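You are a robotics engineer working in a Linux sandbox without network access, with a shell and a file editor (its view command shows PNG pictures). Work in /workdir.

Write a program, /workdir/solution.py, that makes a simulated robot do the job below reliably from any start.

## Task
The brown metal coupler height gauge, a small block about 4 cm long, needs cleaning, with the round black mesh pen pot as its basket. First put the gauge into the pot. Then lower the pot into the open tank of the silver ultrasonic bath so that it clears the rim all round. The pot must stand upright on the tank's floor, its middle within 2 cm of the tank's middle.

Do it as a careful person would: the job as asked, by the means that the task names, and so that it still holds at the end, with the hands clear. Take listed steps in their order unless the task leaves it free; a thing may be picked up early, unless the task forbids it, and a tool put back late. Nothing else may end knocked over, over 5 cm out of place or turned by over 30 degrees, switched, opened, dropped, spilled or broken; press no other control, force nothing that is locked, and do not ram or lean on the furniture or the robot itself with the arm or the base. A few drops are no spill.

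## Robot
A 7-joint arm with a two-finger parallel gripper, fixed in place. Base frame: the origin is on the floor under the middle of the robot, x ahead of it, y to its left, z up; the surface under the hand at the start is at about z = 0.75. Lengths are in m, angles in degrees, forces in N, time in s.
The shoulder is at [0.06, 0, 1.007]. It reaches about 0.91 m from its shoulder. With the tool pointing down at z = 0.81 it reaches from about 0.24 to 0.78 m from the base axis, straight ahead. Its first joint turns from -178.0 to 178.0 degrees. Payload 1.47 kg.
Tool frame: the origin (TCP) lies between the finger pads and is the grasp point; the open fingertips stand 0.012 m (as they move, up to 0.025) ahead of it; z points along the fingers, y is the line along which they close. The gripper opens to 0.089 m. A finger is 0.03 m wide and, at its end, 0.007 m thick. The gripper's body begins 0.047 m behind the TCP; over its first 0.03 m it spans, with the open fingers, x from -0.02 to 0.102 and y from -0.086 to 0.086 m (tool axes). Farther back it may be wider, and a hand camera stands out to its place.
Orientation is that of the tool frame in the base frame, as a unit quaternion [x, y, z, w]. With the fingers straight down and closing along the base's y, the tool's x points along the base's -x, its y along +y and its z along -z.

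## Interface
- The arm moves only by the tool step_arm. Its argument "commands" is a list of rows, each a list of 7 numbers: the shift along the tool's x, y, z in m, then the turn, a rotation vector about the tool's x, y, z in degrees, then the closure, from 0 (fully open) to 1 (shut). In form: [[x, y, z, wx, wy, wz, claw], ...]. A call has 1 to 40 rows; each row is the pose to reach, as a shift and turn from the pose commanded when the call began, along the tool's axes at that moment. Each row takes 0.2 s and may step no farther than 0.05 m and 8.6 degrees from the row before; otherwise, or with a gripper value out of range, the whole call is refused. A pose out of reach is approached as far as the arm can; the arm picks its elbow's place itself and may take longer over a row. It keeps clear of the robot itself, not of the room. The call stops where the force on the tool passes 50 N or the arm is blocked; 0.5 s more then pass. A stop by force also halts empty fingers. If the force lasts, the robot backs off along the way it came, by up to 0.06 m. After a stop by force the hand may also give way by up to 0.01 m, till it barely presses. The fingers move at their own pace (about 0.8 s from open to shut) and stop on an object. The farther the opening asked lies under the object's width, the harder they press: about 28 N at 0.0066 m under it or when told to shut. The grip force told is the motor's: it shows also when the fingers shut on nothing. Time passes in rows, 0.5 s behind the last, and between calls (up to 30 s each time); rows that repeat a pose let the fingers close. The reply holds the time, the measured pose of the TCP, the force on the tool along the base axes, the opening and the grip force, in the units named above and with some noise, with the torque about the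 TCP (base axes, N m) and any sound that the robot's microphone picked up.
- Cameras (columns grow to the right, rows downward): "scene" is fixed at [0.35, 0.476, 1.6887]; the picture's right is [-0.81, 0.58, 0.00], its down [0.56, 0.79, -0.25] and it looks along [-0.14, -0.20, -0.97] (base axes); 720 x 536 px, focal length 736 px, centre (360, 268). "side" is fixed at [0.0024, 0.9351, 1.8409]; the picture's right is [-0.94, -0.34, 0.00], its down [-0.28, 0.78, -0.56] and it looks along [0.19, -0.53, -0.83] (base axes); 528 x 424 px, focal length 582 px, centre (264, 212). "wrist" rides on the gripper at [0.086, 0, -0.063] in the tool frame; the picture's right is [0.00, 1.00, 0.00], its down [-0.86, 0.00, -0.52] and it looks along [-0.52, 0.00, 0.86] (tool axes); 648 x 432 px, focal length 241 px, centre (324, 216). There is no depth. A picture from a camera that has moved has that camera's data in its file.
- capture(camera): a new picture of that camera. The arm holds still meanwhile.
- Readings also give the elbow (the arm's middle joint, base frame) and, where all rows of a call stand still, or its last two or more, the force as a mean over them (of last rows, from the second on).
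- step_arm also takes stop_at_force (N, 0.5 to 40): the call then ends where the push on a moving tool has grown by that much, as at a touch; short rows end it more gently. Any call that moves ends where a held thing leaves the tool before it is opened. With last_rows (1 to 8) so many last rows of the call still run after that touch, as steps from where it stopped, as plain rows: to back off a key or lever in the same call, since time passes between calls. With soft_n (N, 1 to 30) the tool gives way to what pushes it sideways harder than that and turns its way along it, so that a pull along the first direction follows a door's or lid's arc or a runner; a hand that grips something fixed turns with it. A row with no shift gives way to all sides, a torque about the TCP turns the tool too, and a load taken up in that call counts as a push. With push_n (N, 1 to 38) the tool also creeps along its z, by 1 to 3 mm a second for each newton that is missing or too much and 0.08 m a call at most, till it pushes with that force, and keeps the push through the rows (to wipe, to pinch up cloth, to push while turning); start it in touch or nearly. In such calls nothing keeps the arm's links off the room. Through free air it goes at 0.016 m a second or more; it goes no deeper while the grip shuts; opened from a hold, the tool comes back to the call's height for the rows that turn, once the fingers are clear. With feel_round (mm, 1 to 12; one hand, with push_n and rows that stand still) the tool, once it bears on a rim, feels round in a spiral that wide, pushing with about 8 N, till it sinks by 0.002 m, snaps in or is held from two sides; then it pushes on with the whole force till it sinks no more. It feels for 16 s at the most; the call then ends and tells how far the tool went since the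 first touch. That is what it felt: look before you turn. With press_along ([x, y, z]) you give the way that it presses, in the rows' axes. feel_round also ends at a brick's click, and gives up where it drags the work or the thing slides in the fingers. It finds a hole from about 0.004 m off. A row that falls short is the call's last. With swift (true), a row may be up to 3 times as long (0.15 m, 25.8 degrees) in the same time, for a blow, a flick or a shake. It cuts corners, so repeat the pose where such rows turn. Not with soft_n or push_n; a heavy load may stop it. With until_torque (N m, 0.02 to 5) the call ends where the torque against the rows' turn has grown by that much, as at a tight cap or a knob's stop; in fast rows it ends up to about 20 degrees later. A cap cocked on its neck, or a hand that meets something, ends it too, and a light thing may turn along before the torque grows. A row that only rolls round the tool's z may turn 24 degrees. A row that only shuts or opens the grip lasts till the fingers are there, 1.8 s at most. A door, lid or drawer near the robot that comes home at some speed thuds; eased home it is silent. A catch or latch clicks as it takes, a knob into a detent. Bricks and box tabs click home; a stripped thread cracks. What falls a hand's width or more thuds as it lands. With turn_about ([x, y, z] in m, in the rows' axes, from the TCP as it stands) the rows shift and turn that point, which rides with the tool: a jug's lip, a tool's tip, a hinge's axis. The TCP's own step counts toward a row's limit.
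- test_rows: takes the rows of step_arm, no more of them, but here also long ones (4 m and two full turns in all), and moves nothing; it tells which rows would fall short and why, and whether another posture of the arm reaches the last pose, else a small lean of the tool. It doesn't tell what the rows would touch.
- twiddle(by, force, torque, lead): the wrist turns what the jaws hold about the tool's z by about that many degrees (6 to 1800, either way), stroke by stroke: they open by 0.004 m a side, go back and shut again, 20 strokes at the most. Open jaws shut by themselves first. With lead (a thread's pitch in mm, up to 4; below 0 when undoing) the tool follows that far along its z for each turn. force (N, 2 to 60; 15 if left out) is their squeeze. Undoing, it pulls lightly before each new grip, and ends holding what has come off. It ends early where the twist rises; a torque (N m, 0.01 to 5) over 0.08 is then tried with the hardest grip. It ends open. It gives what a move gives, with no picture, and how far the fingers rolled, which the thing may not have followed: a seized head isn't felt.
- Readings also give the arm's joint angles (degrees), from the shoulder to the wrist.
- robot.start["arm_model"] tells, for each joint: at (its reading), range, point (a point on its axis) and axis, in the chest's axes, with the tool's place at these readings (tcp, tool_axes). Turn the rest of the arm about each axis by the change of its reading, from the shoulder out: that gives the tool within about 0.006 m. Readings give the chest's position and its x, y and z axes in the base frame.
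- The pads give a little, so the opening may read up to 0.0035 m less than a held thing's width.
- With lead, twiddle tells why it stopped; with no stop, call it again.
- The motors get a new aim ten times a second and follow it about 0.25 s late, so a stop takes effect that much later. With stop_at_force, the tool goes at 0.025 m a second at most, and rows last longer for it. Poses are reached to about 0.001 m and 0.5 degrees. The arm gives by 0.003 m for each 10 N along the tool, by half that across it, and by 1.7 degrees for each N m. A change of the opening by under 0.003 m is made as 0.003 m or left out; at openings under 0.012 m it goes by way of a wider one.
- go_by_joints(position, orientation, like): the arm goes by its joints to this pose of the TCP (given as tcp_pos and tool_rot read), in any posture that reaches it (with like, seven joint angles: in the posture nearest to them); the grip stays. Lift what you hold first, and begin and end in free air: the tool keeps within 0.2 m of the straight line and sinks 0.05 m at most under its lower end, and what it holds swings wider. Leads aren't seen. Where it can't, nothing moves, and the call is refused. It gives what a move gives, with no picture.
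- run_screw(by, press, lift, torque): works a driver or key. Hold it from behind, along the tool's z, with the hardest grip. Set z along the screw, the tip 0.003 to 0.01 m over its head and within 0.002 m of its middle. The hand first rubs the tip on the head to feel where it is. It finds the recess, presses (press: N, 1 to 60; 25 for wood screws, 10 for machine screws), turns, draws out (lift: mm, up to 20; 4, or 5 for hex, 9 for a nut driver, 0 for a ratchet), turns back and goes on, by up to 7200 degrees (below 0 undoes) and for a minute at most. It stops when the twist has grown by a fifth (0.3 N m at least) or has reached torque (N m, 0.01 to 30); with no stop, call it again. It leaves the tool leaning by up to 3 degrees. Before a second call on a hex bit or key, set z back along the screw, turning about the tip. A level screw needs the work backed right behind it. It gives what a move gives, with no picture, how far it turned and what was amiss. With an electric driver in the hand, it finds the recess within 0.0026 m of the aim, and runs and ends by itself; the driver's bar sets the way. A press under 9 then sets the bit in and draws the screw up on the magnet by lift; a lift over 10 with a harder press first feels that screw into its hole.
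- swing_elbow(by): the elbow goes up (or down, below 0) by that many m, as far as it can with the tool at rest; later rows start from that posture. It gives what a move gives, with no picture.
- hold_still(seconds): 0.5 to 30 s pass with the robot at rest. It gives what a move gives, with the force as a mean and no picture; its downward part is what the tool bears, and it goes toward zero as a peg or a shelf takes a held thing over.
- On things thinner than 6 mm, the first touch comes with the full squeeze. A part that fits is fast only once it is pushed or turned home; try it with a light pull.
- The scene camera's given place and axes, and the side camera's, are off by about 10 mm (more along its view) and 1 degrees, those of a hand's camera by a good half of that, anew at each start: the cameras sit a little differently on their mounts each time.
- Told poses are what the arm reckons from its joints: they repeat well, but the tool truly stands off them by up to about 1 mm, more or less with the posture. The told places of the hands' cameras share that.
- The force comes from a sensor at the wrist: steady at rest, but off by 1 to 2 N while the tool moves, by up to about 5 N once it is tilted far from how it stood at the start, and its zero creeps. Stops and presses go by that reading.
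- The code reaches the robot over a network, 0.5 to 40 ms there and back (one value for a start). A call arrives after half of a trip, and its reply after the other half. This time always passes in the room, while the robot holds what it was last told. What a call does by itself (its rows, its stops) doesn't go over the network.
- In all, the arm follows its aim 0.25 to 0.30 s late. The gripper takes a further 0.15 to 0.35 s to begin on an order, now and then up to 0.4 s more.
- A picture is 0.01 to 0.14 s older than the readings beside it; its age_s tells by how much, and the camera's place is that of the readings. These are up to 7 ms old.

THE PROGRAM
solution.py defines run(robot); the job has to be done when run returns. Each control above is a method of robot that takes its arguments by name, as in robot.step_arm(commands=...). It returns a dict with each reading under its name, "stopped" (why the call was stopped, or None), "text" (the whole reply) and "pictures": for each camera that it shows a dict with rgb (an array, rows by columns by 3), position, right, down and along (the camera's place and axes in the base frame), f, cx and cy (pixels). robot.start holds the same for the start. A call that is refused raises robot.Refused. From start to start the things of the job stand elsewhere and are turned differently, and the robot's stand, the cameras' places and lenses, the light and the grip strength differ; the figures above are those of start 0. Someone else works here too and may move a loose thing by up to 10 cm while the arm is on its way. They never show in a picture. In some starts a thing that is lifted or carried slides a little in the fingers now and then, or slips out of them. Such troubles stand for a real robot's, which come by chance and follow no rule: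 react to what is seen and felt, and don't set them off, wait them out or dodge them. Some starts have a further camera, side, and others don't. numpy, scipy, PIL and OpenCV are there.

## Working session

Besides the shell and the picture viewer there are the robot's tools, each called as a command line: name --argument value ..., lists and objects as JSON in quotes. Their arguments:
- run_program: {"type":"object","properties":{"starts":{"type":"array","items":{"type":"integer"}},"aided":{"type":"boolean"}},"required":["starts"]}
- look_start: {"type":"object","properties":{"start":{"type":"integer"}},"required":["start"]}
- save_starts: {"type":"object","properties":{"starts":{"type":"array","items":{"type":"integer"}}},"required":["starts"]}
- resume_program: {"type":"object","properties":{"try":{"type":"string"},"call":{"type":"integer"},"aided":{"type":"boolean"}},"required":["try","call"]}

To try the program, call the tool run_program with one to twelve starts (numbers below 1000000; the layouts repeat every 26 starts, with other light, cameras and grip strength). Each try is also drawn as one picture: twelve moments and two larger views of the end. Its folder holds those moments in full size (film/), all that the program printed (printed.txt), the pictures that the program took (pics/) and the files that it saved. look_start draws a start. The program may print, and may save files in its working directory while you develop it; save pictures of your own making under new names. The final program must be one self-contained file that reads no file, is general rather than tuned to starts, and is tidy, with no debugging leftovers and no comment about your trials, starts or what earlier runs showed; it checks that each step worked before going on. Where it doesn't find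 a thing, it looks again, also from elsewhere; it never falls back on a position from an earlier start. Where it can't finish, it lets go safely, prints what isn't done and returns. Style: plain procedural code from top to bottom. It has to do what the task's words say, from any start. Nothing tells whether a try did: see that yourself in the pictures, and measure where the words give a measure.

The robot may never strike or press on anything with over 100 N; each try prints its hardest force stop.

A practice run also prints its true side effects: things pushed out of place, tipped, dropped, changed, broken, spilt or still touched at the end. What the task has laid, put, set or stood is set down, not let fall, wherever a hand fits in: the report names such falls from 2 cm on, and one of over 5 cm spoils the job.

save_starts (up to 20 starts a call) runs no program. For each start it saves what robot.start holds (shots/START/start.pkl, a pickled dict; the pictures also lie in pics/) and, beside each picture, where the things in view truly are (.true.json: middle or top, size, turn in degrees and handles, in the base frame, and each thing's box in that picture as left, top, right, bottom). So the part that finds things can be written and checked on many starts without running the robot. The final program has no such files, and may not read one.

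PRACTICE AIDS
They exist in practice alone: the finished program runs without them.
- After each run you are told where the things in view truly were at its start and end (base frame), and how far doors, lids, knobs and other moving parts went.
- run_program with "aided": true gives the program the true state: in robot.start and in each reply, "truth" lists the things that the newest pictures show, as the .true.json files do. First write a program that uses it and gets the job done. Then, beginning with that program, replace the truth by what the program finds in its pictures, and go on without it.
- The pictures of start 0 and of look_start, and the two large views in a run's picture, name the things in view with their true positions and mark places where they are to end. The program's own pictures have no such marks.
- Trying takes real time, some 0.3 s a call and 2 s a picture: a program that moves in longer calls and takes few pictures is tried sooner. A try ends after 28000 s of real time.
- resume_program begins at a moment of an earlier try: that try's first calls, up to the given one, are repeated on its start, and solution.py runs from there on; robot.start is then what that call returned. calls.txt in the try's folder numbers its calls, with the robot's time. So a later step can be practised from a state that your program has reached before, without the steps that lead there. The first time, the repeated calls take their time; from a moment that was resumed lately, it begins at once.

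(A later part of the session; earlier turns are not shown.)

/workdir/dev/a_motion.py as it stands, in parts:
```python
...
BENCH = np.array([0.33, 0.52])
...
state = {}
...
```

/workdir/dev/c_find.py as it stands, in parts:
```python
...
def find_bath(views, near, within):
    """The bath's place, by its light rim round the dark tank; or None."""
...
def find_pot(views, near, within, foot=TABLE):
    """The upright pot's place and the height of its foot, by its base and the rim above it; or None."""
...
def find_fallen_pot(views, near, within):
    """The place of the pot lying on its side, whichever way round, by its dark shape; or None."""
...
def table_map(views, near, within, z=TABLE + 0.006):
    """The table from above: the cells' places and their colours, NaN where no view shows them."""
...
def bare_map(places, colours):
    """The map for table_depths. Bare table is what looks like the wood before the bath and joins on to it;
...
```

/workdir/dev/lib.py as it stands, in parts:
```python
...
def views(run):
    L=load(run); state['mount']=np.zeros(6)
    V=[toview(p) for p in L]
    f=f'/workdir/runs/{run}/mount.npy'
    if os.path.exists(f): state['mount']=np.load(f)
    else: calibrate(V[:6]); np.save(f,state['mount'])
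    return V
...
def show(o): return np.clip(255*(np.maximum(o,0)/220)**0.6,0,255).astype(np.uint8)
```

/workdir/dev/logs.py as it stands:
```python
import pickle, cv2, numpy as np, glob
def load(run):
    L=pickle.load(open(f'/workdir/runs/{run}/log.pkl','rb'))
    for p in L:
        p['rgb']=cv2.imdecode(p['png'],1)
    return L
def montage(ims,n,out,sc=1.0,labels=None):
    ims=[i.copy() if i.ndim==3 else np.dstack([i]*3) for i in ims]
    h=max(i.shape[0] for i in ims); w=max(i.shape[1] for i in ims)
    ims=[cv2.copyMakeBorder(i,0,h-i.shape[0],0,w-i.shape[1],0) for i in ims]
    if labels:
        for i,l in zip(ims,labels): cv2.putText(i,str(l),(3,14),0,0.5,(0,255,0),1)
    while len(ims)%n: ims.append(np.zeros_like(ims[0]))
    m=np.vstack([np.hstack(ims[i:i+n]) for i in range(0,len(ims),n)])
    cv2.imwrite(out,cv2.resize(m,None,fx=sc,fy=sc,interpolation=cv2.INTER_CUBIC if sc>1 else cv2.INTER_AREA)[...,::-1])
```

```bash
cd /workdir; cat dev/b_camera.py dev/c_find.py
```

```text
# ---------------------------------------------------------------- the hand's camera

def camera(view, mount=None):
    """The camera's place and axes, corrected for how it truly sits on its mount."""
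    mount = state["mount"] if mount is None else mount
    return view["place"] + mount[:3] @ view["axes"], Rotation.from_rotvec(mount[3:]).as_matrix() @ view["axes"]


def project(view, points, mount=None):
    place, axes = camera(view, mount)
    local = (np.asarray(points) - place) @ axes.T
    return view["f"] * local[..., :2] / np.maximum(local[..., 2:], 0.004) + view["centre"]


def rays(view, pixels, mount=None):
    local = np.column_stack([(pixels - view["centre"]) / view["f"], np.ones(len(pixels))])
    return local / np.linalg.norm(local, axis=1, keepdims=True) @ camera(view, mount)[1]


def sample(image, pixels):
    """The image's values at these pixels, zero outside it."""
    flat = np.clip(pixels.reshape(-1, 2), -9, 9999).astype(np.float32)
    grid = np.resize(flat, (len(flat) // 1024 + 1, 1024, 2))
    values = cv2.remap(image, grid, None, cv2.INTER_LINEAR)
    return values.reshape(-1, *image.shape[2:])[:len(flat)].reshape(pixels.shape[:-1] + image.shape[2:])


def blank_out(mask, view, points):
    outline = cv2.convexHull(np.clip(project(view, points), -9999, 9999).astype(np.float32))
    cv2.fillConvexPoly(mask, np.round(outline).astype(np.int32), 0)


def make_view(picture):
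    """A picture with its camera, its tones (lightness, warmth) and a mask of what the hand leaves free."""
    rgb = np.asarray(picture["rgb"], np.float32)
    logs = np.log(cv2.GaussianBlur(rgb, (0, 0), 0.7) + 15)
    view = dict(rgb=rgb, tones=np.dstack([logs.mean(2), 1.5 * (logs[..., 0] - logs[..., 2])]),
                place=np.array(picture["position"]), f=picture["f"],
                axes=np.array([picture[name] for name in ("right", "down", "along")]),
                centre=np.array([picture["cx"], picture["cy"]]) - 0.5)
    free = np.ones(rgb.shape[:2], np.float32)
    for box in hand_boxes(state["opening"])[:-3]:
        blank_out(free, view, placed(box_points(box, 1), state["pose"])[0])
    view["free"] = cv2.erode(free, np.ones((17, 17)))
    return view


def look():
    return make_view(state["robot"].capture(camera="wrist")["pictures"]["wrist"])


def meeting_height(view_a, pixels_a, view_b, pixels_b):
    """The height at which the rays to matched spots pass nearest to one another."""
    ray_a, ray_b = rays(view_a, pixels_a), rays(view_b, pixels_b)
    normal = np.cross(ray_b, np.cross(ray_a, ray_b))
    reach = normal @ (view_b["place"] - view_a["place"]) / ((normal * ray_a).sum(1) + 1e-12)
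    return view_a["place"][2] + reach * ray_a[:, 2]


def matched_pixels(views):
    """For each pair of views, the pixels that show the same spots."""
    sift, found = cv2.SIFT_create(1500, contrastThreshold=0.015), []
    for view in views:
        grey = cv2.normalize(np.log(view["rgb"].mean(2) + 12), None, 0, 255, cv2.NORM_MINMAX, cv2.CV_8U)
        spots, looks = sift.detectAndCompute(grey, view["free"].astype(np.uint8))
        found.append((np.array([spot.pt for spot in spots]) - 0.25, looks))
    pairs = []
    for a in range(len(views)):
        for b in range(a):
            best = [(m.queryIdx, m.trainIdx) for m, n in cv2.BFMatcher().knnMatch(found[a][1], found[b][1], k=2)
                    if m.distance < 0.75 * n.distance]
            if best:
                first, second = np.array(best).T
                pair = views[a], found[a][0][first], views[b], found[b][0][second]
                good = (np.abs(ray_misses([pair], np.zeros(6))) < 20) & (np.abs(meeting_height(*pair) - TABLE) < 0.1)
                pairs.append((pair[0], pair[1][good], pair[2], pair[3][good]))
    return pairs


def ray_misses(pairs, mount):
    """By how many pixels the two rays to each matched spot miss one another."""
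    misses = []
    for view_a, pixels_a, view_b, pixels_b in pairs:
        ray_a, ray_b = rays(view_a, pixels_a, mount), rays(view_b, pixels_b, mount)
        base = camera(view_b, mount)[0] - camera(view_a, mount)[0]
        across_a, across_b = np.cross(base, ray_a), np.cross(base, ray_b)
        misses.append(view_a["f"] * (across_a * ray_b).sum(1) / np.sqrt((across_a ** 2 + across_b ** 2).sum(1)))
    return np.concatenate(misses)


def calibrate(views):
    """Find the camera's seat on its mount at which the views agree best."""
    pairs, spread = matched_pixels(views), np.array([0.006] * 3 + [0.012] * 3)
    mount = np.zeros(6)
    for scale in (3.0, 1.0, 0.4):
        mount = least_squares(lambda m: np.concatenate([ray_misses(pairs, m), 0.2 * m / spread]), mount,
                              loss="cauchy", f_scale=scale, x_scale=spread).x
    state["mount"] = mount


# ---------------------------------------------------------------- finding things

def laid_out(points, guesses):
    """A thing's points in the base frame, for each guess (x, y, yaw) at its place."""
    guesses = np.atleast_2d(guesses)
    turns = Rotation.from_rotvec(np.radians(guesses[:, 2:]) * [0, 0, 1]).as_matrix()
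    return points @ turns.transpose(0, 2, 1) + guesses[:, None] * [1, 1, 0]


def ring_edge(radius, z, count, x=0.0):
    """An edge is a pair: points on it, and level unit vectors across it."""
    return circle(radius, z, count) + [x, 0, 0], circle(1, 0, count)


def straight_edges(lines, count):
    """Edges (x0, y0, x1, y1, z) and their mirror images in y; the vectors point to their right."""
    points, across = [], []
    for x0, y0, x1, y1, z in lines:
        right = np.array([y1 - y0, x0 - x1, 0]) / np.hypot(x1 - x0, y1 - y0)
        for mirror in ([1, 1, 1], [1, -1, 1]):
            points.append(np.linspace([x0, y0, z], [x1, y1, z], count) * mirror)
            across.append(np.tile(right * mirror, (count, 1)))
    return np.vstack(points), np.vstack(across)


def probe(views, points, offsets, guesses, measure):
    """For each guess, the mean over all views of a measure of the tones round each of the points."""
    places = laid_out(np.vstack([points + offset for offset in offsets]), guesses)
    total, seen = 0, 0.15 * len(points)
    for view in views:
        pixels = project(view, places)
        free = np.min(np.split(sample(view["free"], pixels), len(offsets), axis=1), 0)
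        total = total + (free * measure(*np.split(sample(view["tones"], pixels), len(offsets), axis=1))).sum(1)
        seen = seen + free.sum(1)
    return total / seen


def lighter_outside(views, edge, gap, guesses):
    """From -1 to 1, how surely the side that the edge's vectors point to is the lighter one."""
    return probe(views, edge[0], [gap * edge[1], -gap * edge[1]], guesses,
                 lambda outside, inside: np.tanh((outside - inside)[..., 0] / 0.35))


def edge_shows(views, edge, gap, guesses):
    """From 0 to 1, by how much more the tones change across the edge than along it."""
    def change(first, second):
        return np.tanh(np.linalg.norm(first - second, axis=-1) / 0.3)

    across, along = gap * edge[1], gap * np.cross(edge[1], [0, 0, 1])
    return np.maximum(probe(views, edge[0], [across, -across, along, -along], guesses,
                            lambda a, b, c, d: change(a, b) - change(c, d)), 0)


def search(score, middle, steps, counts):
    """The best guess on a grid round the middle, and its score."""
    axes = [at + step * np.arange(-count, count + 1) for at, step, count in zip(middle, steps, counts)]
    guesses = np.stack(np.meshgrid(*axes), -1).reshape(-1, 3)
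    scores = np.concatenate([score(part) for part in np.array_split(guesses, len(guesses) // 2000 + 1)])
    return guesses[scores.argmax()], scores.max()


def find_bath(views, near, within):
    """The bath's place, by its light rim round the dark tank; or None."""
    def score(gap, count):
        x, y = TANK_HALF
        edge = straight_edges([(x, 0.1 * y, x, 0.85 * y, BATH_TOP), (-x, 0.85 * y, -x, 0.1 * y, BATH_TOP),
                               (0.75 * x, y, -0.75 * x, y, BATH_TOP)], count)
        return lambda guesses: lighter_outside(views, edge, gap, guesses)

    count = int(within / 0.014)
    bath, _ = search(score(0.013, 3), [*near[:2], 0], (0.014, 0.014, 7), (count, count, 13))
    for gap in (0.005, 0.002):
        bath, fit = search(score(gap, 8), bath, (gap / 2, gap / 2, gap * 250), (5, 5, 4))
    return bath if fit > 0.4 else None


def find_pot(views, near, within, foot=TABLE):
    """The upright pot's place and the height of its foot, by its base and the rim above it; or None."""
    def score(gap, count):
        top = foot + POT_HEIGHT - 0.002
        base = ring_edge(POT_RADIUS - 0.001, foot + 0.004, count)
        rim = np.hstack([ring_edge(POT_RADIUS, top, count), ring_edge(POT_RADIUS - 0.0032, top, count)])
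        return lambda guesses: np.sqrt(edge_shows(views, base, gap, guesses) * edge_shows(views, rim, 0.75 * gap, guesses))

    count = int(within / 0.003)
    pot, _ = search(score(0.003, 20), [*near[:2], 0], (0.003, 0.003, 0), (count, count, 0))
    pot, fit = search(score(0.002, 60), pot, (0.0005, 0.0005, 0), (8, 8, 0))
    return np.array([*pot[:2], foot]) if fit > 0.3 else None


def pot_outline(pot):
    return np.vstack([circle(POT_RADIUS + 0.002, z, 16) for z in (0, POT_HEIGHT)]) + pot


def on_its_side(points):
    """Points of a pot at the origin as they lie once it has fallen, its mouth towards +x."""
    return points[:, ::-1] * [1, 1, -1] + [-POT_HEIGHT / 2, 0, TABLE + POT_RADIUS]


def find_fallen_pot(views, near, within):
    """The place of the pot lying on its side, whichever way round, by its dark shape; or None."""
    def score(gap, count):
        arc = circle(POT_RADIUS, POT_HEIGHT / 2, 2 * count + 2)[1:count + 1]
        flank = np.linspace([POT_RADIUS - 0.001, 0, -0.04], [POT_RADIUS - 0.001, 0, 0.04], count)
        outline = np.vstack([arc, -arc, flank, -flank])

        def darker_inside(guesses):
            middle = guesses * [1, 1, 0] + [0, 0, TABLE + POT_RADIUS]
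            axis = laid_out(np.eye(3)[:1], guesses * [0, 0, 1])[:, 0]
            total, seen = 0, 0.15 * len(outline)
            for view in views:
                sight = middle - view["place"]
                side = np.cross(axis, sight) / np.linalg.norm(np.cross(axis, sight), axis=1, keepdims=True)
                bulge = np.cross(axis, side) * np.sign((axis * sight).sum(1, keepdims=True))
                shape = outline @ np.stack([side, bulge, axis], 1)
                outer, inner = (project(view, middle[:, None] + size * shape) for size in (1 + gap, 1 - gap))
                free = sample(view["free"], outer) * sample(view["free"], inner)
                step = (sample(view["tones"], outer) - sample(view["tones"], inner))[..., 0]
                total, seen = total + (free * np.tanh(step / 0.35)).sum(1), seen + free.sum(1)
            return total / seen
        return darker_inside

    count = int(within / 0.004)
    pot, _ = search(score(0.1, 4), [*near[:2], 0], (0.004, 0.004, 10), (count, count, 9))
    pot, fit = search(score(0.06, 12), pot, (0.001, 0.001, 2), (5, 5, 5))
    return pot if fit > 0.54 else None


def refine_fallen_pot(view, fallen):
    """The fallen pot's place as seen from close above, turned towards its mouth; None if no mesh shows there.
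    The band round its base is broader than its rim, and the table shows through its mouth."""
    def arcs(heights):
        return on_its_side(np.vstack([circle(POT_RADIUS, z, 64)[22:43] for z in heights]))

    along, aside = np.array([[1.0, 0, 0]]), np.array([[0, 0.0015, 0]])
    mesh = probe([view], arcs(np.linspace(0.02, 0.08, 13)), [0, aside, -aside], fallen,
                 lambda middle, left, right: np.tanh(abs(2 * middle - left - right) / 0.3)[..., 0])[0]
    places = laid_out(np.linspace(-0.01, 0.01, 41)[:, None] * along, fallen)[0]
    guesses = np.vstack([places + [0, 0, fallen[2] + flip] for flip in (0, 180)])
    bands = edge_shows([view], (arcs([0, 0.010, POT_HEIGHT - 0.007, POT_HEIGHT]), along), 0.001, guesses)
    see_through = probe([view], on_its_side(circle(0.012, POT_HEIGHT - 0.003, 24)), [0, 0.03 * along], guesses,
                        lambda mouth, beyond: np.tanh(mouth - beyond)[..., 0])
    return guesses[np.argmax(bands + 0.15 * see_through)] if mesh > 0.38 else None


def table_map(views, near, within, z=TABLE + 0.006):
    """The table from above: the cells' places and their colours, NaN where no view shows them."""
    axis = np.arange(-within, within + CELL / 2, CELL)
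    places = np.stack(np.meshgrid(near[0] + axis, near[1] + axis, [z], indexing="ij"), -1)[:, :, 0]
    bath = laid_out(box_points((-0.092, 0.090, -0.137, 0.137, TABLE, BATH_TOP), 1), state["bath"])[0]
    layers = []
    for view in views:
        free, pixels = view["free"].copy(), project(view, places)
        blank_out(free, view, bath)
        if state["pot"] is not None:
            blank_out(free, view, pot_outline(state["pot"]))
        layers.append(np.where(sample(free, pixels)[..., None] > 0.99, sample(view["rgb"], pixels), np.nan))
    return places, np.ma.median(np.ma.masked_invalid(layers), axis=0).filled(np.nan)


def smoothed(image, cells):
    """A blur that leaves out what is not known."""
    known = np.isfinite(image).astype(np.float32)
    blur = cv2.GaussianBlur(np.nan_to_num(image).astype(np.float32), (0, 0), cells)
    return np.where(known > 0, blur / np.maximum(cv2.GaussianBlur(known, (0, 0), cells), 1e-6), np.nan)


def island(image, share):
    """By how much each spot of a map stands out above this share of a gauge-sized ring round it."""
    padded = np.pad(smoothed(image, 1.2), 13, constant_values=9)
    ring = np.array([np.roll(padded, shift, (0, 1))[13:-13, 13:-13]
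                     for shift in np.round(circle(13, 0, 16)[:, :2]).astype(int)])
    known = np.isfinite(ring).sum(0)
    level = np.take_along_axis(np.sort(ring, axis=0), (share * known[None]).astype(int), 0)[0]
    return (known >= 8) * np.nan_to_num(smoothed(image, 2.5) - level).clip(0)


def olive_spots(places, colours):
    """For each cell of a table map, how much it looks like a small olive thing on the redder wood.
    On the bare table, half of what is round it may be the yellow baseboard."""
    red, green, blue = smoothed(colours, 0.8).transpose(2, 0, 1)
    hue = (2 * green - red - blue) / (red + 15)
    greener = island(hue, np.where(table_depths(places)[1] > -0.01, 0.55, 0.82)) * (smoothed(hue, 2.5) < 0.25)
    duller = island(-np.log(np.maximum(red - green, 0) + 8), 0.82)
    return np.sqrt(greener * duller) * (clearance(places[:, :, None], with_pot=False) > 0.004)


def fit_gauge(views, spot, gap):
    """The gauge's place and yaw near the spot, by the edges of its foot and column and its light screw; and the fit."""
    sides = straight_edges([(-0.012, 0.011, 0.006, 0.011, TABLE + 0.003), (-0.010, 0.005, 0.010, 0.005, TABLE + 0.011),
                            (0.010, 0.005, 0.019, 0.005, TABLE + 0.002)], 7)
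    ends = straight_edges([(x, 0.0065, x, 0.010, TABLE + 0.003) for x in (-0.014, 0.008)], 2)
    edges, screw = np.hstack([sides, ends]), ring_edge(0.0028, TABLE + 0.0125, 8, x=-0.0105)

    def score(guesses):
        return edge_shows(views, edges, gap, guesses) - 0.3 * lighter_outside(views, screw, 1.5 * gap, guesses)

    gauge, _ = search(score, [*spot[:2], 0], (0.0015, 0.0015, 8), (6, 6, 22))
    return search(score, gauge, (0.0005, 0.0005, 1.5), (3, 3, 5))


def find_gauge(views, places, colours):
    """The gauge's place on the table, or None."""
    olive, best, best_score = olive_spots(places, colours), None, 0.05
    for _ in range(6):
        spot, strength = places[np.unravel_index(olive.argmax(), olive.shape)], olive.max()
        olive[np.linalg.norm(places - spot, axis=-1) < 0.025] = 0
        gauge, fit = fit_gauge(views, spot, 0.002)
        if min(strength, 0.2) * fit > best_score:
            best, best_score = gauge, min(strength, 0.2) * fit
    return best


def pot_holds_gauge(view, pot):
    """Whether something light and warm in colour lies on the pot's black floor."""
    axis = np.arange(-0.032, 0.0325, 0.001)
    floor = np.stack(np.meshgrid(axis, axis, [0.008]), -1)[:, :, 0]
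    colours = sample(view["rgb"], project(view, floor + pot))
    colours[np.linalg.norm(floor[..., :2], axis=-1) > 0.030] = np.nan
    red, green, blue = smoothed(colours, 1.2).transpose(2, 0, 1)
    usual, most = np.nanpercentile(red + green - blue, [30, 99.5])
    return most - usual > 0.42 * (usual + 15)


def find_bottle(views, near):
    """The wash bottle's place, by its yellow cap; or None."""
    places, colours = table_map(views, near, 0.34, TABLE + 0.158)
    red, green, blue = colours.transpose(2, 0, 1)
    yellow = np.nan_to_num(smoothed((np.minimum(red, green) - blue) / (red + 40), 5))
    return places[np.unravel_index(yellow.argmax(), yellow.shape)][:2] if yellow.max() > 0.38 else None


def depth_inside(mask):
    inside, outside = (cv2.distanceTransform(np.pad(part, 1), cv2.DIST_L2, 5) for part in (mask, 1 - mask))
    return CELL * (inside - outside)[1:-1, 1:-1]


def bare_map(places, colours):
    """The map for table_depths. Bare table is what looks like the wood before the bath and joins on to it;
    it ends beside the bath."""
    red, green, blue = smoothed(colours, 1.5).transpose(2, 0, 1)
    looks = np.dstack([np.log(green + 15) / 8, (red - green) / (red + 15), (green - blue) / (red + 15)])
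    local = in_bath_frame(places[..., :2])
    front = np.isfinite(red) & (outside_rectangle(local + [0.16, 0], [0.04, BATH_HALF[1]]) < 0)
    wood = np.linalg.norm(looks - np.median(looks[front], axis=0), axis=-1) < 0.085
    if state["fallen"] is not None:
        wood |= np.linalg.norm(places[..., :2] - state["fallen"][:2], axis=-1) < 0.07
    wood &= local[..., 1] > -BATH_HALF[1] - 0.01
    _, patches = cv2.connectedComponents(cv2.morphologyEx(wood.astype(np.uint8), cv2.MORPH_OPEN, np.ones((7, 7))))
    bare = np.uint8(np.isin(patches, patches[front]) & (patches > 0))
    filled = cv2.morphologyEx(bare, cv2.MORPH_CLOSE, cv2.getStructuringElement(cv2.MORPH_ELLIPSE, (45, 45)))
    return places, np.dstack([depth_inside(bare), depth_inside(filled)])
```

```bash
cd /workdir; cat dev/d_task.py
```

```text
# ---------------------------------------------------------------- looking round

def survey(middle):
    """Pictures of the bench from six sides."""
    rise(SAFE_HEIGHT)
    set_fingers(NARROW_OPENING)
    views = []
    for x, y, z, turn, pitch in SURVEY:
        place = [middle[0] + x, middle[1] + y, z]
        move(make_pose(place, bearing(place) - turn, pitch), 0.04)
        views.append(look())
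        straighten_arm()
    return views


def locate(with_gauge):
    """Survey the bench, from elsewhere if need be, until the bath, the pot and, if asked, the gauge are found."""
    for shift in SURVEY_SHIFTS:
        middle = BENCH + shift
        views = survey(middle)
        if not state["mount"].any():
            calibrate(views)
        state.update(bath=find_bath(views, middle, 0.3), pot=None, fallen=None, gauge=None)
        if state["bath"] is None:
            continue
        state["pot"] = find_pot(views, middle, 0.3)
        if state["pot"] is None:
            state["fallen"] = find_fallen_pot(views, middle, 0.26)
        places, colours = table_map(views, middle, 0.3)
        state.update({"bottle": find_bottle(views, middle), "bare map": bare_map(places, colours)})
        state["gauge"] = find_gauge(views, places, colours)
        if state["pot"] is None and state["fallen"] is None:
            state["pot"] = np.array([*state["bath"][:2], TANK_FLOOR])
            if look_into_pot() is None:
                continue
        if state["gauge"] is not None or state["fallen"] is not None or not with_gauge:
            return True
    return False


def look_into_pot():
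    """Find the pot anew from straight above; that view, or None if the pot is not there."""
    for _ in range(3):
        pot = state["pot"]
        pose, room = viewing_pose(pot + [0, 0, POT_HEIGHT + 0.18])
        if room < 0.005:
            break
        state["pot"], view = (pot, look()) if travel(pose) else (None, None)
        if view is not None:
            state["pot"] = find_pot([view], pot, 0.11, pot[2])
        if state["pot"] is None:
            state["failed poses"].append(pose)
            break
        if np.linalg.norm(state["pot"] - pot) < 0.012:
            return view
    state["pot"] = None
    return None


def pot_is_still_there():
    """Look from close by, and refine the pot's place if so."""
    seen = find_pot([look()], state["pot"], 0.012, state["pot"][2])
    if seen is None or np.linalg.norm(seen - state["pot"]) > 0.007:
        return False
    state["pot"] = (state["pot"] + seen) / 2
    return True


def gauge_is_still_there():
    return fit_gauge([look()], state["gauge"], 0.0012)[1] > 0.3


# ---------------------------------------------------------------- handling

def lower_to(pose, slack):
    """Creep down to the pose. Where something is met more than the slack above it, go back up and tell so."""
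    start = state["pose"]
    if feel_towards(pose) or state["pose"][2] < pose[2] + slack:
        return True
    state["failed poses"].append(pose)
    move(start, 0.01)
    return False


def close_on(pose, least):
    """Creep down to the pose and grip a thing at least this wide; else open again, go back up and tell so."""
    start, opening = state["pose"], state["opening"]
    if not lower_to(pose, 0.004):
        return False
    if grip(least):
        return True
    state["failed poses"].append(pose)
    set_fingers(opening)
    move(start, 0.01)
    return False


def still_held():
    return grip(0.004)


def set_down(pose, load, opening):
    """Carry the load to the pose, lower it until it stands and let go; False if it was lost or found no stand.
    It may have slid down in the fingers, so a somewhat early touch counts if it is felt a second time."""
    clear, deepest = max(pose[2] + 0.07, OVER_POT), raised(pose, -0.012)
    if not travel(raised(pose, max(0.04, OVER_POT - pose[2])), load, lowest=clear):
        return False
    stands = not feel_towards(deepest)
    if stands and state["pose"][2] > pose[2] + 0.006:
        stands = state["pose"][2] < pose[2] + 0.045 and not feel_towards(deepest)
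    if stands:
        set_fingers(opening)
    rise(clear)
    return stands


def let_go():
    """Lower whatever is held onto what is under it, and free the hand."""
    if still_held():
        feel_towards(raised(state["pose"], TABLE + 0.02 - state["pose"][2]))
        set_fingers(state["opening"] + 0.011)


def put_down(load, opening, *poses):
    """Set the load down at the first of these poses that serves, or else where it is."""
    if not any(set_down(pose, load, opening) or not still_held() for pose in poses if pose is not None):
        let_go()


def take_gauge(pose, opening):
    """Grip the gauge at this pose; False if it has gone or is not between the fingers."""
    open_fingers(opening)
    above = raised(backed(pose, 0.02), 0.025)
    return (travel(raised(above, 0.065)) and gauge_is_still_there()
            and lower_to(above, 0.002) and gauge_is_still_there() and close_on(pose, 0.005))


def release_in_pot():
    """Lower the held gauge into the pot as far as the hand fits and let go; False if it did not get there."""
    opening = state["opening"] + 0.007
    for _ in range(2):
        pose, room = release_pose(state["pot"], opening)
        if room < 0.003 or not travel(raised(pose, 0.07), GAUGE_IN_HAND):
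            break
        if pot_is_still_there():
            pose[:2] = state["pot"][:2]
            if not lower_to(pose, 0.01):
                break
            set_fingers(opening)
            rise(pose[2] + 0.08)
            return True
        if look_into_pot() is None:
            break
    return False


def put_gauge_in_pot():
    """One step towards having the gauge in the pot. From a tight corner it is first brought into the open."""
    gauge, pot, opening = state["gauge"], state["pot"], NARROW_OPENING
    pose, room = narrow_grip(gauge)
    if room < 0.008:
        opening = WIDE_OPENING
        pose, room = fetching_grip(gauge)
    if room < 0.005 and np.linalg.norm(pot[:2] - gauge[:2]) < 0.15:
        move_pot_aside(gauge)
    elif room > -0.002 and take_gauge(pose, opening):
        too_wide = state["opening"] > 0.026
        state["loaded"] = not too_wide and release_in_pot()
        if not state["loaded"] and still_held():
            put_down(GAUGE_IN_HAND, opening, free_spot([pose - np.pad(gauge[:2], (0, 4))], 0.03, pot), pose)
    state["gauge"] = None


def take_pot():
    """Grip the pot; the grip's pose and the pot's outline in the tool frame, or None."""
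    pose, room = pot_grip(state["pot"])
    if room < 0.003:
        return None
    open_fingers(FULL_OPENING)
    if not (travel(raised(pose, 0.068)) and pot_is_still_there()):
        state["failed poses"].append(pose)
        return None
    pose[:2] = state["pot"][:2]
    if not close_on(pose, 0.07):
        return None
    outline = rotation(pose).inv().apply(pot_outline(state["pot"]) - pose[:3])
    state["pot"] = None
    return pose, outline


def move_pot_aside(gauge):
    """Stand the pot on bare table away from the gauge."""
    held = take_pot()
    if held is not None:
        pose, outline = held
        put_down(outline, FULL_OPENING, free_spot([pose * [0, 0, 1, 1, 1, 1]], 0.045, gauge), pose)


def stand_pot_up():
    """One step towards having the fallen pot upright. From a tight corner it is first laid in the open."""
    fallen, state["fallen"] = state["fallen"], None
    pose, room = viewing_pose(np.array([*fallen[:2], TABLE + 0.22]))
    fallen = refine_fallen_pot(look(), fallen) if room >= 0.005 and travel(pose) else None
    if fallen is None:
        return
    pose, room = fallen_grip(fallen)
    if room < 0.003:
        return
    open_fingers(FULL_OPENING)
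    if not travel(backed(pose, 0.09)):
        state["failed poses"].append(pose)
    elif close_on(pose, 0.07):
        points = laid_out(on_its_side(pot_outline(np.zeros(3))), fallen)[0]
        offset, back = pose[:3] - points.mean(0), spin(-fallen[2])
        if (back * rotation(pose)).apply([0, 0, 1])[0] < -0.5:
            height, turns = POT_HEIGHT / 2, [spin(yaw, pitch=-90) * back for yaw in range(0, 360, 20)]
        else:
            height, turns = POT_RADIUS, [spin(state["bath"][2] - 90, roll) * back for roll in range(-30, 31, 15)]
        grips = [pose_of(turn.apply(offset) + [0, 0, TABLE + height], turn * rotation(pose)) for turn in turns]
        spot = free_spot(grips, 0.05, state["gauge"])
        put_down(rotation(pose).inv().apply(points - pose[:3]), FULL_OPENING, spot, pose)


def lower_pot_into_tank():
    """One try at standing the pot in the middle of the tank, with the fingers along the tank's length."""
    foot = state["pot"][2]
    held = take_pot()
    if held is None:
        return
    pose, outline = held

    def in_tank():
        x, y, yaw = state["bath"]
        return make_pose([x, y, pose[2] - foot + TANK_FLOOR], yaw, (pose[4:] @ turn2(pose[3]))[0])

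    ready = foot == TANK_FLOOR
    for _ in range(0 if ready else 3):
        if not travel(raised(in_tank(), BATH_TOP - TANK_FLOOR + 0.042), outline):
            break
        view = look()
        blank_out(view["free"], view, placed(outline, state["pose"])[0])
        bath = find_bath([view], state["bath"], 0.12)
        if bath is None:
            break
        ready, state["bath"] = np.linalg.norm(bath[:2] - state["bath"][:2]) < 0.01, bath
        if ready:
            break
    state["seated"] = ready and set_down(in_tank(), outline, FULL_OPENING)
    if state["seated"]:
        state["pot"] = np.array([*state["bath"][:2], TANK_FLOOR])
    elif still_held():
        put_down(outline, FULL_OPENING, pose)


def do_job():
    """Look into the pot and take the step that is due, until all is done; what is amiss, or None.
    A gauge that was in the pot and shows neither there nor on the table still lies in the pot's shade."""
    for _ in range(ROUNDS):
        if state["pot"] is None and state["fallen"] is None and not locate(with_gauge=False):
            return "the bath or the pot was not found"
        if state["fallen"] is not None:
            stand_pot_up()
            continue
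        view = look_into_pot()
        if view is None:
            continue
        if state["seated"] and np.linalg.norm(in_bath_frame(state["pot"][:2])) < 0.012:
            return None
        if pot_holds_gauge(view, state["pot"]):
            state.update(loaded=True, gauge=None)
        elif state["gauge"] is None and not locate(with_gauge=not state["loaded"]):
            return "the gauge was not found"
        if state["pot"] is None:
            continue
        if state["gauge"] is None:
            lower_pot_into_tank()
        else:
            put_gauge_in_pot()
    return "too many tries failed"


def run(robot):
    state.update({"robot": robot, "claw": 0.0, "mount": np.zeros(6), "bath": None, "bottle": None, "pot": None,
                  "fallen": None, "gauge": None, "loaded": False, "seated": False, "failed poses": []})
    note(robot.start)
    try:
        amiss = do_job()
    except robot.Refused as refusal:
        amiss = f"a move was refused ({refusal})"
    if amiss is None:
        print("Done: the gauge is in the pot, and the pot stands in the middle of the tank.")
        return
    let_go()
    rise(SAFE_HEIGHT)
    first_step = "" if state["loaded"] else "the gauge is not in the pot, and "
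    print(f"Not done: {first_step}the loaded pot does not stand in the middle of the tank; {amiss}.")
```

View /workdir/runs/043_start33/film.png

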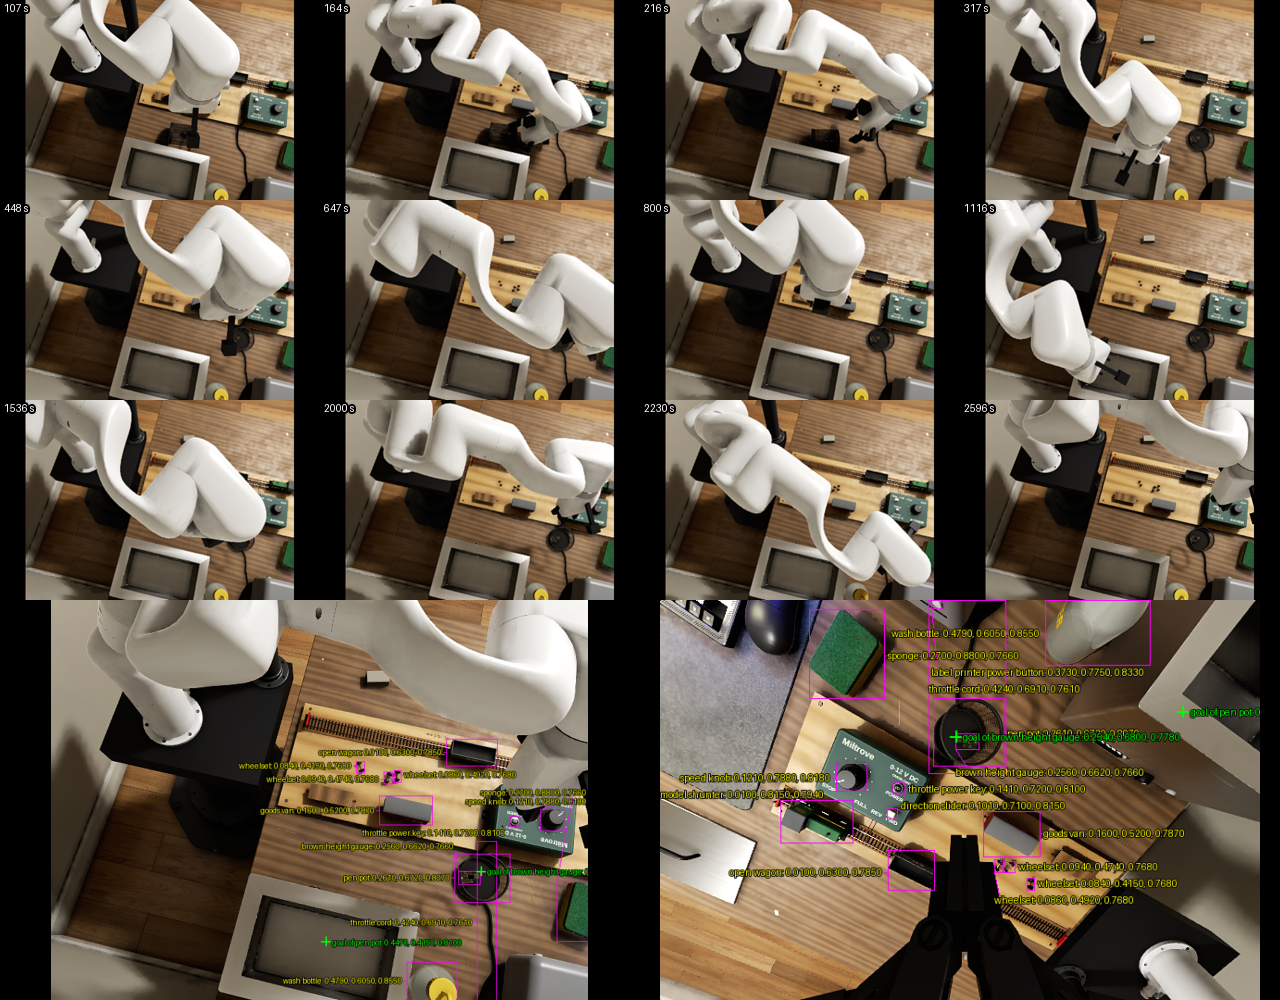

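```bash
cd /workdir; ls runs/043_start33 runs/043_start33/film | head -60; head -80 runs/043_start33/trace.txt; cat dev/lib.py; cat dev/trace.py
```

```text
runs/043_start33:
calls.txt
film
film.png
log.pkl
pics
printed.txt
solution.py
trace.txt

runs/043_start33/film:
00_107s.png
01_164s.png
02_216s.png
03_317s.png
04_448s.png
05_647s.png
06_800s.png
07_1116s.png
08_1536s.png
09_2000s.png
10_2230s.png
11_2596s.png
  find_bath [0.446, 0.416, 0.25] | t132 [0.27, 0.44, 1.099, -169.559, 0.135, -0.218] 0.0344 F 0.0 j [76, -12, 0, 54] 
  find_pot None | t132 [0.27, 0.44, 1.099, -169.559, 0.135, -0.218] 0.0344 F 0.0 j [76, -12, 0, 54] 
  find_fallen_pot [0.289, 0.462, -84.0] | t132 [0.27, 0.44, 1.099, -169.559, 0.135, -0.218] 0.0344 F 0.0 j [76, -12, 0, 54] 
  find_bottle [0.462, 0.606] | t132 [0.27, 0.44, 1.099, -169.559, 0.135, -0.218] 0.0344 F 0.0 j [76, -12, 0, 54] 
  find_gauge [0.274, 0.474, 110.5] | t132 [0.27, 0.44, 1.099, -169.559, 0.135, -0.218] 0.0344 F 0.0 j [76, -12, 0, 54] 
locate True | t132 [0.27, 0.44, 1.099, -169.559, 0.135, -0.218] 0.0344 F 0.0 j [76, -12, 0, 54] 
  travel True | t146 [0.225, 0.445, 0.887, -164.933, 14.439, 3.88] 0.0344 F 0.0 j [83, -9, -19, 73] 
      truth g [0.277, 0.478, 0.763] -89.0 22 p [0.29, 0.465, 0.789] 90
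  refine_fallen_pot [0.289, 0.465, 96.0] | t146 [0.225, 0.445, 0.887, -164.933, 14.439, 3.88] 0.0344 F 0.0 j [83, -9, -19, 73] 
  fallen_grip ([0.284, 0.502, 0.793, -92.842, 21.756, -42.84],0.009) | t146 [0.225, 0.445, 0.887, -164.933, 14.439, 3.88] 0.0344 F 0.0 j [83, -9, -19, 73] 
  travel True | t157 [0.253, 0.561, 0.852, -93.045, 24.635, -34.675] 0.0887 F 0.0 j [85, -5, -25, -6] 
    lower_to True | t162 [0.284, 0.503, 0.793, -93.01, 21.408, -42.438] 0.0887 F 0.1 j [81, -4, -25, -5] 
    grip True | t165 [0.284, 0.503, 0.793, -92.924, 21.618, -42.449] 0.08 F 11.9 j [81, -4, -25, -5] 
  close_on True | t165 [0.284, 0.503, 0.793, -92.924, 21.618, -42.449] 0.08 F 11.9 j [81, -4, -25, -5] 
  free_spot [0.257, 0.601, 0.836, -101.667, 9.302, 45.05] | t165 [0.284, 0.503, 0.793, -92.924, 21.618, -42.449] 0.08 F 11.9 j [81, -4, -25, -5] 
   STOP stopped in row 5: the held thing left the tool; the commanded pose is now the measured one [0.284, 0.502, 0.863, -92.924, 21.53, -42.526] [-0.2, 0.0, -0.3]
      travel False | t166 [0.284, 0.502, 0.863, -92.924, 21.53, -42.526] 0.0752 F 0.0 j [81, -4, -26, -8] stopped in row 5: the held thing left th
    set_down False | t166 [0.284, 0.502, 0.863, -92.924, 21.53, -42.526] 0.0752 F 0.0 j [81, -4, -26, -8] stopped in row 5: the held thing left th
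    grip False | t168 [0.284, 0.503, 0.863, -92.924, 21.618, -42.449] 0.0 F 21.5 j [81, -4, -26, -8] 
  put_down None | t168 [0.284, 0.503, 0.863, -92.924, 21.618, -42.449] 0.0 F 21.5 j [81, -4, -26, -8] 
stand_pot_up None | t168 [0.284, 0.503, 0.863, -92.924, 21.618, -42.449] 0.0 F 21.5 j [81, -4, -26, -8] 
  find_bath [0.446, 0.417, 0.25] | t192 [0.27, 0.44, 1.1, -169.559, 0.104, 0.125] 0.034 F 0.1 j [70, -5, 0, 54] 
  find_pot None | t192 [0.27, 0.44, 1.1, -169.559, 0.104, 0.125] 0.034 F 0.1 j [70, -5, 0, 54] 
  find_fallen_pot [0.308, 0.474, -78.0] | t192 [0.27, 0.44, 1.1, -169.559, 0.104, 0.125] 0.034 F 0.1 j [70, -5, 0, 54] 
  find_bottle [0.462, 0.606] | t192 [0.27, 0.44, 1.1, -169.559, 0.104, 0.125] 0.034 F 0.1 j [70, -5, 0, 54] 
  find_gauge [0.303, 0.496, -78.5] | t192 [0.27, 0.44, 1.1, -169.559, 0.104, 0.125] 0.034 F 0.1 j [70, -5, 0, 54] 
locate True | t192 [0.27, 0.44, 1.1, -169.559, 0.104, 0.125] 0.034 F 0.1 j [70, -5, 0, 54] 
  travel True | t205 [0.243, 0.455, 0.887, -164.933, 14.455, 3.766] 0.034 F 0.0 j [71, 1, -20, 71] 
      truth g [0.305, 0.491, 0.76] -78.0 3 p [0.308, 0.476, 0.789] 91
  refine_fallen_pot [0.307, 0.477, 102.0] | t205 [0.243, 0.455, 0.887, -164.933, 14.455, 3.766] 0.034 F 0.0 j [71, 1, -20, 71] 
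  fallen_grip ([0.298, 0.512, 0.793, -86.075, 29.588, -29.567],0.005) | t205 [0.243, 0.455, 0.887, -164.933, 14.455, 3.766] 0.034 F 0.0 j [71, 1, -20, 71] 
  travel True | t216 [0.256, 0.555, 0.86, -85.661, 29.725, -29.154] 0.0887 F 0.1 j [78, 9, -38, -2] 
    lower_to True | t222 [0.299, 0.512, 0.793, -86.271, 29.471, -29.54] 0.0887 F 0.1 j [73, 8, -40, 2] 
    grip True | t225 [0.299, 0.512, 0.793, -86.271, 29.471, -29.54] 0.0785 F 9.4 j [73, 8, -40, 2] 
  close_on True | t225 [0.299, 0.512, 0.793, -86.271, 29.471, -29.54] 0.0785 F 9.4 j [73, 8, -40, 2] 
  free_spot [0.257, 0.613, 0.835, -106.0, 15.436, 53.831] | t225 [0.299, 0.512, 0.793, -86.271, 29.471, -29.54] 0.0785 F 9.4 j [73, 8, -40, 2] 
      travel True | t234 [0.257, 0.613, 0.893, -105.741, 15.268, 53.762] 0.0804 F 14.7 j [81, -14, -16, 16] 
   STOP stopped in row 14: the force on the tool changed by as much as was asked; the commanded pose now lie [0.257, 0.613, 0.848, -105.845, 15.433, 53.981] [0.0, 0.3, 0.3]
   STOP stopped in row 2: the force on the tool changed by as much as was asked; the commanded pose now lies [0.257, 0.613, 0.848, -105.766, 15.333, 54.117] [-0.1, 0.4, 0.9]
    set_down True | t241 [0.257, 0.613, 0.905, -105.766, 15.333, 54.117] 0.0887 F 0.1 j [80, -13, -16, 15] 
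  put_down None | t241 [0.257, 0.613, 0.905, -105.766, 15.333, 54.117] 0.0887 F 0.1 j [80, -13, -16, 15] 
stand_pot_up None | t241 [0.257, 0.613, 0.905, -105.766, 15.333, 54.117] 0.0887 F 0.1 j [80, -13, -16, 15] 
  find_bath [0.446, 0.416, 0.25] | t268 [0.27, 0.44, 1.1, -169.788, 0.228, 0.02] 0.034 F 0.0 j [75, -11, 0, 54] 
  find_pot None | t268 [0.27, 0.44, 1.1, -169.788, 0.228, 0.02] 0.034 F 0.0 j [75, -11, 0, 54] 
  find_fallen_pot None | t268 [0.27, 0.44, 1.1, -169.788, 0.228, 0.02] 0.034 F 0.0 j [75, -11, 0, 54] 
  find_bottle [0.462, 0.606] | t268 [0.27, 0.44, 1.1, -169.788, 0.228, 0.02] 0.034 F 0.0 j [75, -11, 0, 54] 
  find_gauge None | t268 [0.27, 0.44, 1.1, -169.788, 0.228, 0.02] 0.034 F 0.0 j [75, -11, 0, 54] 
    travel True | t280 [0.381, 0.398, 1.003, -164.704, 14.315, 3.893] 0.034 F 0.0 j [68, -13, -12, 46] 
      truth g [0.256, 0.662, 0.766] 109.0 167 p [0.261, 0.672, 0.807] 13
    find_pot None | t280 [0.381, 0.398, 1.003, -164.704, 14.315, 3.893] 0.034 F 0.0 j [68, -13, -12, 46] 
  look_into_pot None | t280 [0.381, 0.398, 1.003, -164.704, 14.315, 3.893] 0.034 F 0.0 j [68, -13, -12, 46] 
  find_bath [0.446, 0.416, 0.25] | t304 [0.27, 0.51, 1.1, -166.446, -0.127, 0.1] 0.034 F 0.0 j [88, -27, 8, 49] 
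  find_pot None | t304 [0.27, 0.51, 1.1, -166.446, -0.127, 0.1] 0.034 F 0.0 j [88, -27, 8, 49] 
  find_fallen_pot None | t304 [0.27, 0.51, 1.1, -166.446, -0.127, 0.1] 0.034 F 0.0 j [88, -27, 8, 49] 
  find_bottle [0.464, 0.606] | t304 [0.27, 0.51, 1.1, -166.446, -0.127, 0.1] 0.034 F 0.0 j [88, -27, 8, 49] 
  find_gauge None | t304 [0.27, 0.51, 1.1, -166.446, -0.127, 0.1] 0.034 F 0.0 j [88, -27, 8, 49] 
    travel True | t317 [0.381, 0.433, 1.005, -194.953, 14.43, -3.98] 0.034 F 0.1 j [88, -31, -10, 76] 
      truth g [0.256, 0.662, 0.766] 109.0 167 p [0.261, 0.672, 0.807] 13
    find_pot None | t317 [0.381, 0.433, 1.005, -194.953, 14.43, -3.98] 0.034 F 0.1 j [88, -31, -10, 76] 
  look_into_pot None | t317 [0.381, 0.433, 1.005, -194.953, 14.43, -3.98] 0.034 F 0.1 j [88, -31, -10, 76] 
  find_bath [0.445, 0.416, 0.5] | t343 [0.27, 0.32, 1.1, -177.25, 0.12, -0.226] 0.034 F 0.1 j [49, 7, 2, 52] 
  find_pot [0.261, 0.674, 0.75] | t343 [0.27, 0.32, 1.1, -177.25, 0.12, -0.226] 0.034 F 0.1 j [49, 7, 2, 52] 
  find_bottle [0.462, 0.608] | t343 [0.27, 0.32, 1.1, -177.25, 0.12, -0.226] 0.034 F 0.1 j [49, 7, 2, 52] 
  find_gauge None | t343 [0.27, 0.32, 1.1, -177.25, 0.12, -0.226] 0.034 F 0.1 j [49, 7, 2, 52] 
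locate True | t343 [0.27, 0.32, 1.1, -177.25, 0.12, -0.226] 0.034 F 0.1 j [49, 7, 2, 52] 
  travel True | t353 [0.194, 0.674, 0.945, -180.231, 15.061, 0.085] 0.034 F 0.0 j [75, 17, -28, 92] 
      truth g [0.256, 0.662, 0.766] 109.0 167 p [0.261, 0.672, 0.807] 13
  find_pot None | t353 [0.194, 0.674, 0.945, -180.231, 15.061, 0.085] 0.034 F 0.0 j [75, 17, -28, 92] 
look_into_pot None | t353 [0.194, 0.674, 0.945, -180.231, 15.061, 0.085] 0.034 F 0.0 j [75, 17, -28, 92] 
  find_bath [0.446, 0.416, 0.25] | t380 [0.27, 0.44, 1.1, -169.092, 0.0, 0.0] 0.034 F 0.1 j [54, 11, 0, 54] 
  find_pot [0.26, 0.674, 0.75] | t380 [0.27, 0.44, 1.1, -169.092, 0.0, 0.0] 0.034 F 0.1 j [54, 11, 0, 54] 
  find_bottle [0.462, 0.606] | t380 [0.27, 0.44, 1.1, -169.092, 0.0, 0.0] 0.034 F 0.1 j [54, 11, 0, 54] 
  find_gauge None | t380 [0.27, 0.44, 1.1, -169.092, 0.0, 0.0] 0.034 F 0.1 j [54, 11, 0, 54] 
locate True | t380 [0.27, 0.44, 1.1, -169.092, 0.0, 0.0] 0.034 F 0.1 j [54, 11, 0, 54] 
  travel True | t389 [0.203, 0.641, 0.945, -150.301, 12.999, 7.49] 0.034 F 0.1 j [70, 14, -22, 62] 
      truth g [0.256, 0.662, 0.766] 109.0 167 p [0.261, 0.672, 0.807] 13
  find_pot None | t389 [0.203, 0.641, 0.945, -150.301, 12.999, 7.49] 0.034 F 0.1 j [70, 14, -22, 62] 
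look_into_pot None | t389 [0.203, 0.641, 0.945, -150.301, 12.999, 7.49] 0.034 F 0.1 j [70, 14, -22, 62] 
  find_bath [0.446, 0.416, 0.25] | t413 [0.27, 0.44, 1.1, -169.445, 0.239, -0.093] 0.034 F 0.0 j [51, 14, -1, 54] 
  find_pot None | t413 [0.27, 0.44, 1.1, -169.445, 0.239, -0.093] 0.034 F 0.0 j [51, 14, -1, 54] 
import sys, time, pickle, glob, os
sys.path.insert(0,'/workdir/dev')
from logs import *
for _f in sorted(glob.glob('/workdir/dev/[a-d]_*.py')):
    exec(compile(open(_f).read(),_f,'exec'))
def toview(p):
    state.update(pose=p['pose'],opening=p['opening'])
    v=make_view(p); v['tag']=p['tag']; v['truth']=p['truth']; v['pose']=p['pose']; v['opening']=p['opening']
    return v
def tr(v):
    T=v['truth']; b=T['bath']; t=T['pen pot']; g=T['brown height gauge']
    return np.array([*b['top'][:2],b['yaw']+90]),np.array([*t['centre'][:2],t['foot_top_z'][0]]),np.array([*g['centre'][:2],g['yaw']])
np.set_printoptions(precision=4,suppress=True,linewidth=170)
RUNS=sorted([os.path.basename(os.path.dirname(f)) for f in glob.glob('/workdir/runs/*/log.pkl')],key=lambda r:(int(r.split('start')[1]),r))
def views(run):
    L=load(run); state['mount']=np.zeros(6)
    V=[toview(p) for p in L]
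    f=f'/workdir/runs/{run}/mount.npy'
    if os.path.exists(f): state['mount']=np.load(f)
    else: calibrate(V[:6]); np.save(f,state['mount'])
    return V
def ortho(v,c,half,step,z,img,yaw=0):
    a=np.arange(-half,half+1e-9,step); X,Y=np.meshgrid(a,a,indexing='ij')
    P=np.dstack([np.stack([X,Y],-1)@turn2(yaw).T+c[:2],np.full(X.shape,z)])
    return sample(img,project(v,P))
def show(o): return np.clip(255*(np.maximum(o,0)/220)**0.6,0,255).astype(np.uint8)


# ---- development tracing (not part of the final program)
import pickle, time
LOG=[]; TR={}; TXT=open('trace.txt','w')
def say(*a): print(*a,file=TXT,flush=True)
def fmt(x):
    if isinstance(x,np.ndarray): return str(np.round(x,3).tolist()) if x.size<8 else '[..]'
    if isinstance(x,(float,np.floating)): return '%.3f'%x
    if isinstance(x,tuple): return '('+','.join(fmt(y) for y in x)+')'
    if isinstance(x,(dict,list)): return '{..}'
    return str(x)
STACK=[]
def wrap(name):
    f=globals()[name]
    def g(*a,**k):
        STACK.append(name); r=f(*a,**k); STACK.pop()
        say('  '*len(STACK)+name,fmt(r),'| t%.0f'%state.get('t',0),fmt(state['pose']),state['opening'],'F',state.get('F'),'j',[round(state['joints'][k]) for k in (0,2,4,6)],(state['stopped'] or '')[:40])
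        return r
    globals()[name]=g
for n in 'locate look_into_pot pot_is_still_there lower_to set_down take_gauge release_in_pot put_gauge_in_pot take_pot put_down let_go stand_pot_up find_fallen_pot refine_fallen_pot fallen_grip close_on move_pot_aside lower_pot_into_tank find_bath find_pot find_gauge find_bottle gauge_is_still_there pot_holds_gauge narrow_grip fetching_grip pot_grip release_pose free_spot travel grip'.split(): wrap(n)
_note=note
def note(r):
    _note(r); state['t']=r['time_s']; state['F']=r['grasp_force']
    for k in r:
        if 'reach' in k: say('   SHORT',r[k])
    if r['stopped']: say('   STOP',r['stopped'][:100],fmt(state['pose']),r['ft_force'])
    if r['stopped'] and 'left' in r['stopped']: print('slip at',fmt(state['pose']),STACK[:1])
    if 'thud' in r['text']: say('   THUD')
def look():
    r=state['robot'].capture(camera='wrist')
    for t in r.get('truth') or []: TR[t['name']]=t
    p=dict(r['pictures']['wrist']); v=make_view(p); rgb=p.pop('rgb')
    p.update(tag='survey' if STACK[-1]=='locate' else STACK[-1],png=cv2.imencode('.png',rgb)[1],pose=state['pose'].copy(),opening=state['opening'],truth={k:dict(x) for k,x in TR.items()},belief={k:state[k] for k in ('bath','pot','gauge','bottle','fallen')})
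    LOG.append(p); pickle.dump(LOG,open('log.pkl','wb'))
    if TR and p['tag']!='survey':
        g=TR.get('brown height gauge',{}); q=TR.get('pen pot',{}); say('      truth g',g.get('centre'),g.get('yaw'),g.get('tilt'),'p',q.get('centre'),q.get('tilt'))
    return v
```

```bash
cd /workdir; cat > dev/t_y1.py <<'EOF'
exec(open('/workdir/dev/lib.py').read())
ims=[];labs=[]
for run,k in (('043_start33',7),('042_start70',0),('044_start55',0),('041_start74',0),('041_start75',0),('041_start77',0)):
    V=views(run); S=[v for v in V if v['tag']=='survey']
    idx=[i for i,v in enumerate(V) if v['tag']=='survey']
    S=V[k:k+6]
    state.update(pot=None,fallen=None,bottle=None)
    state['bath']=find_bath(S,BENCH,0.3)
    state['pot']=find_pot(S,BENCH,0.3)
    if state['pot'] is None: state['fallen']=find_fallen_pot(S,BENCH,0.26)
    places,col=table_map(S,BENCH,0.3)
    _,d=bare_map(places,col)
    im=show(np.nan_to_num(col)).copy()
    for lv,c in ((0,(0,255,0)),(0.045,(255,0,255))):
        cs,_=cv2.findContours((d[...,0]>lv).astype(np.uint8),cv2.RETR_LIST,cv2.CHAIN_APPROX_NONE)
        cv2.drawContours(im,cs,-1,c,1)
    ims.append(cv2.resize(im,None,fx=1.6,fy=1.6)); labs.append(run)
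montage(ims,3,'m.png',labels=labs)
EOF
python dev/t_y1.py
```

```text
(no output)
```

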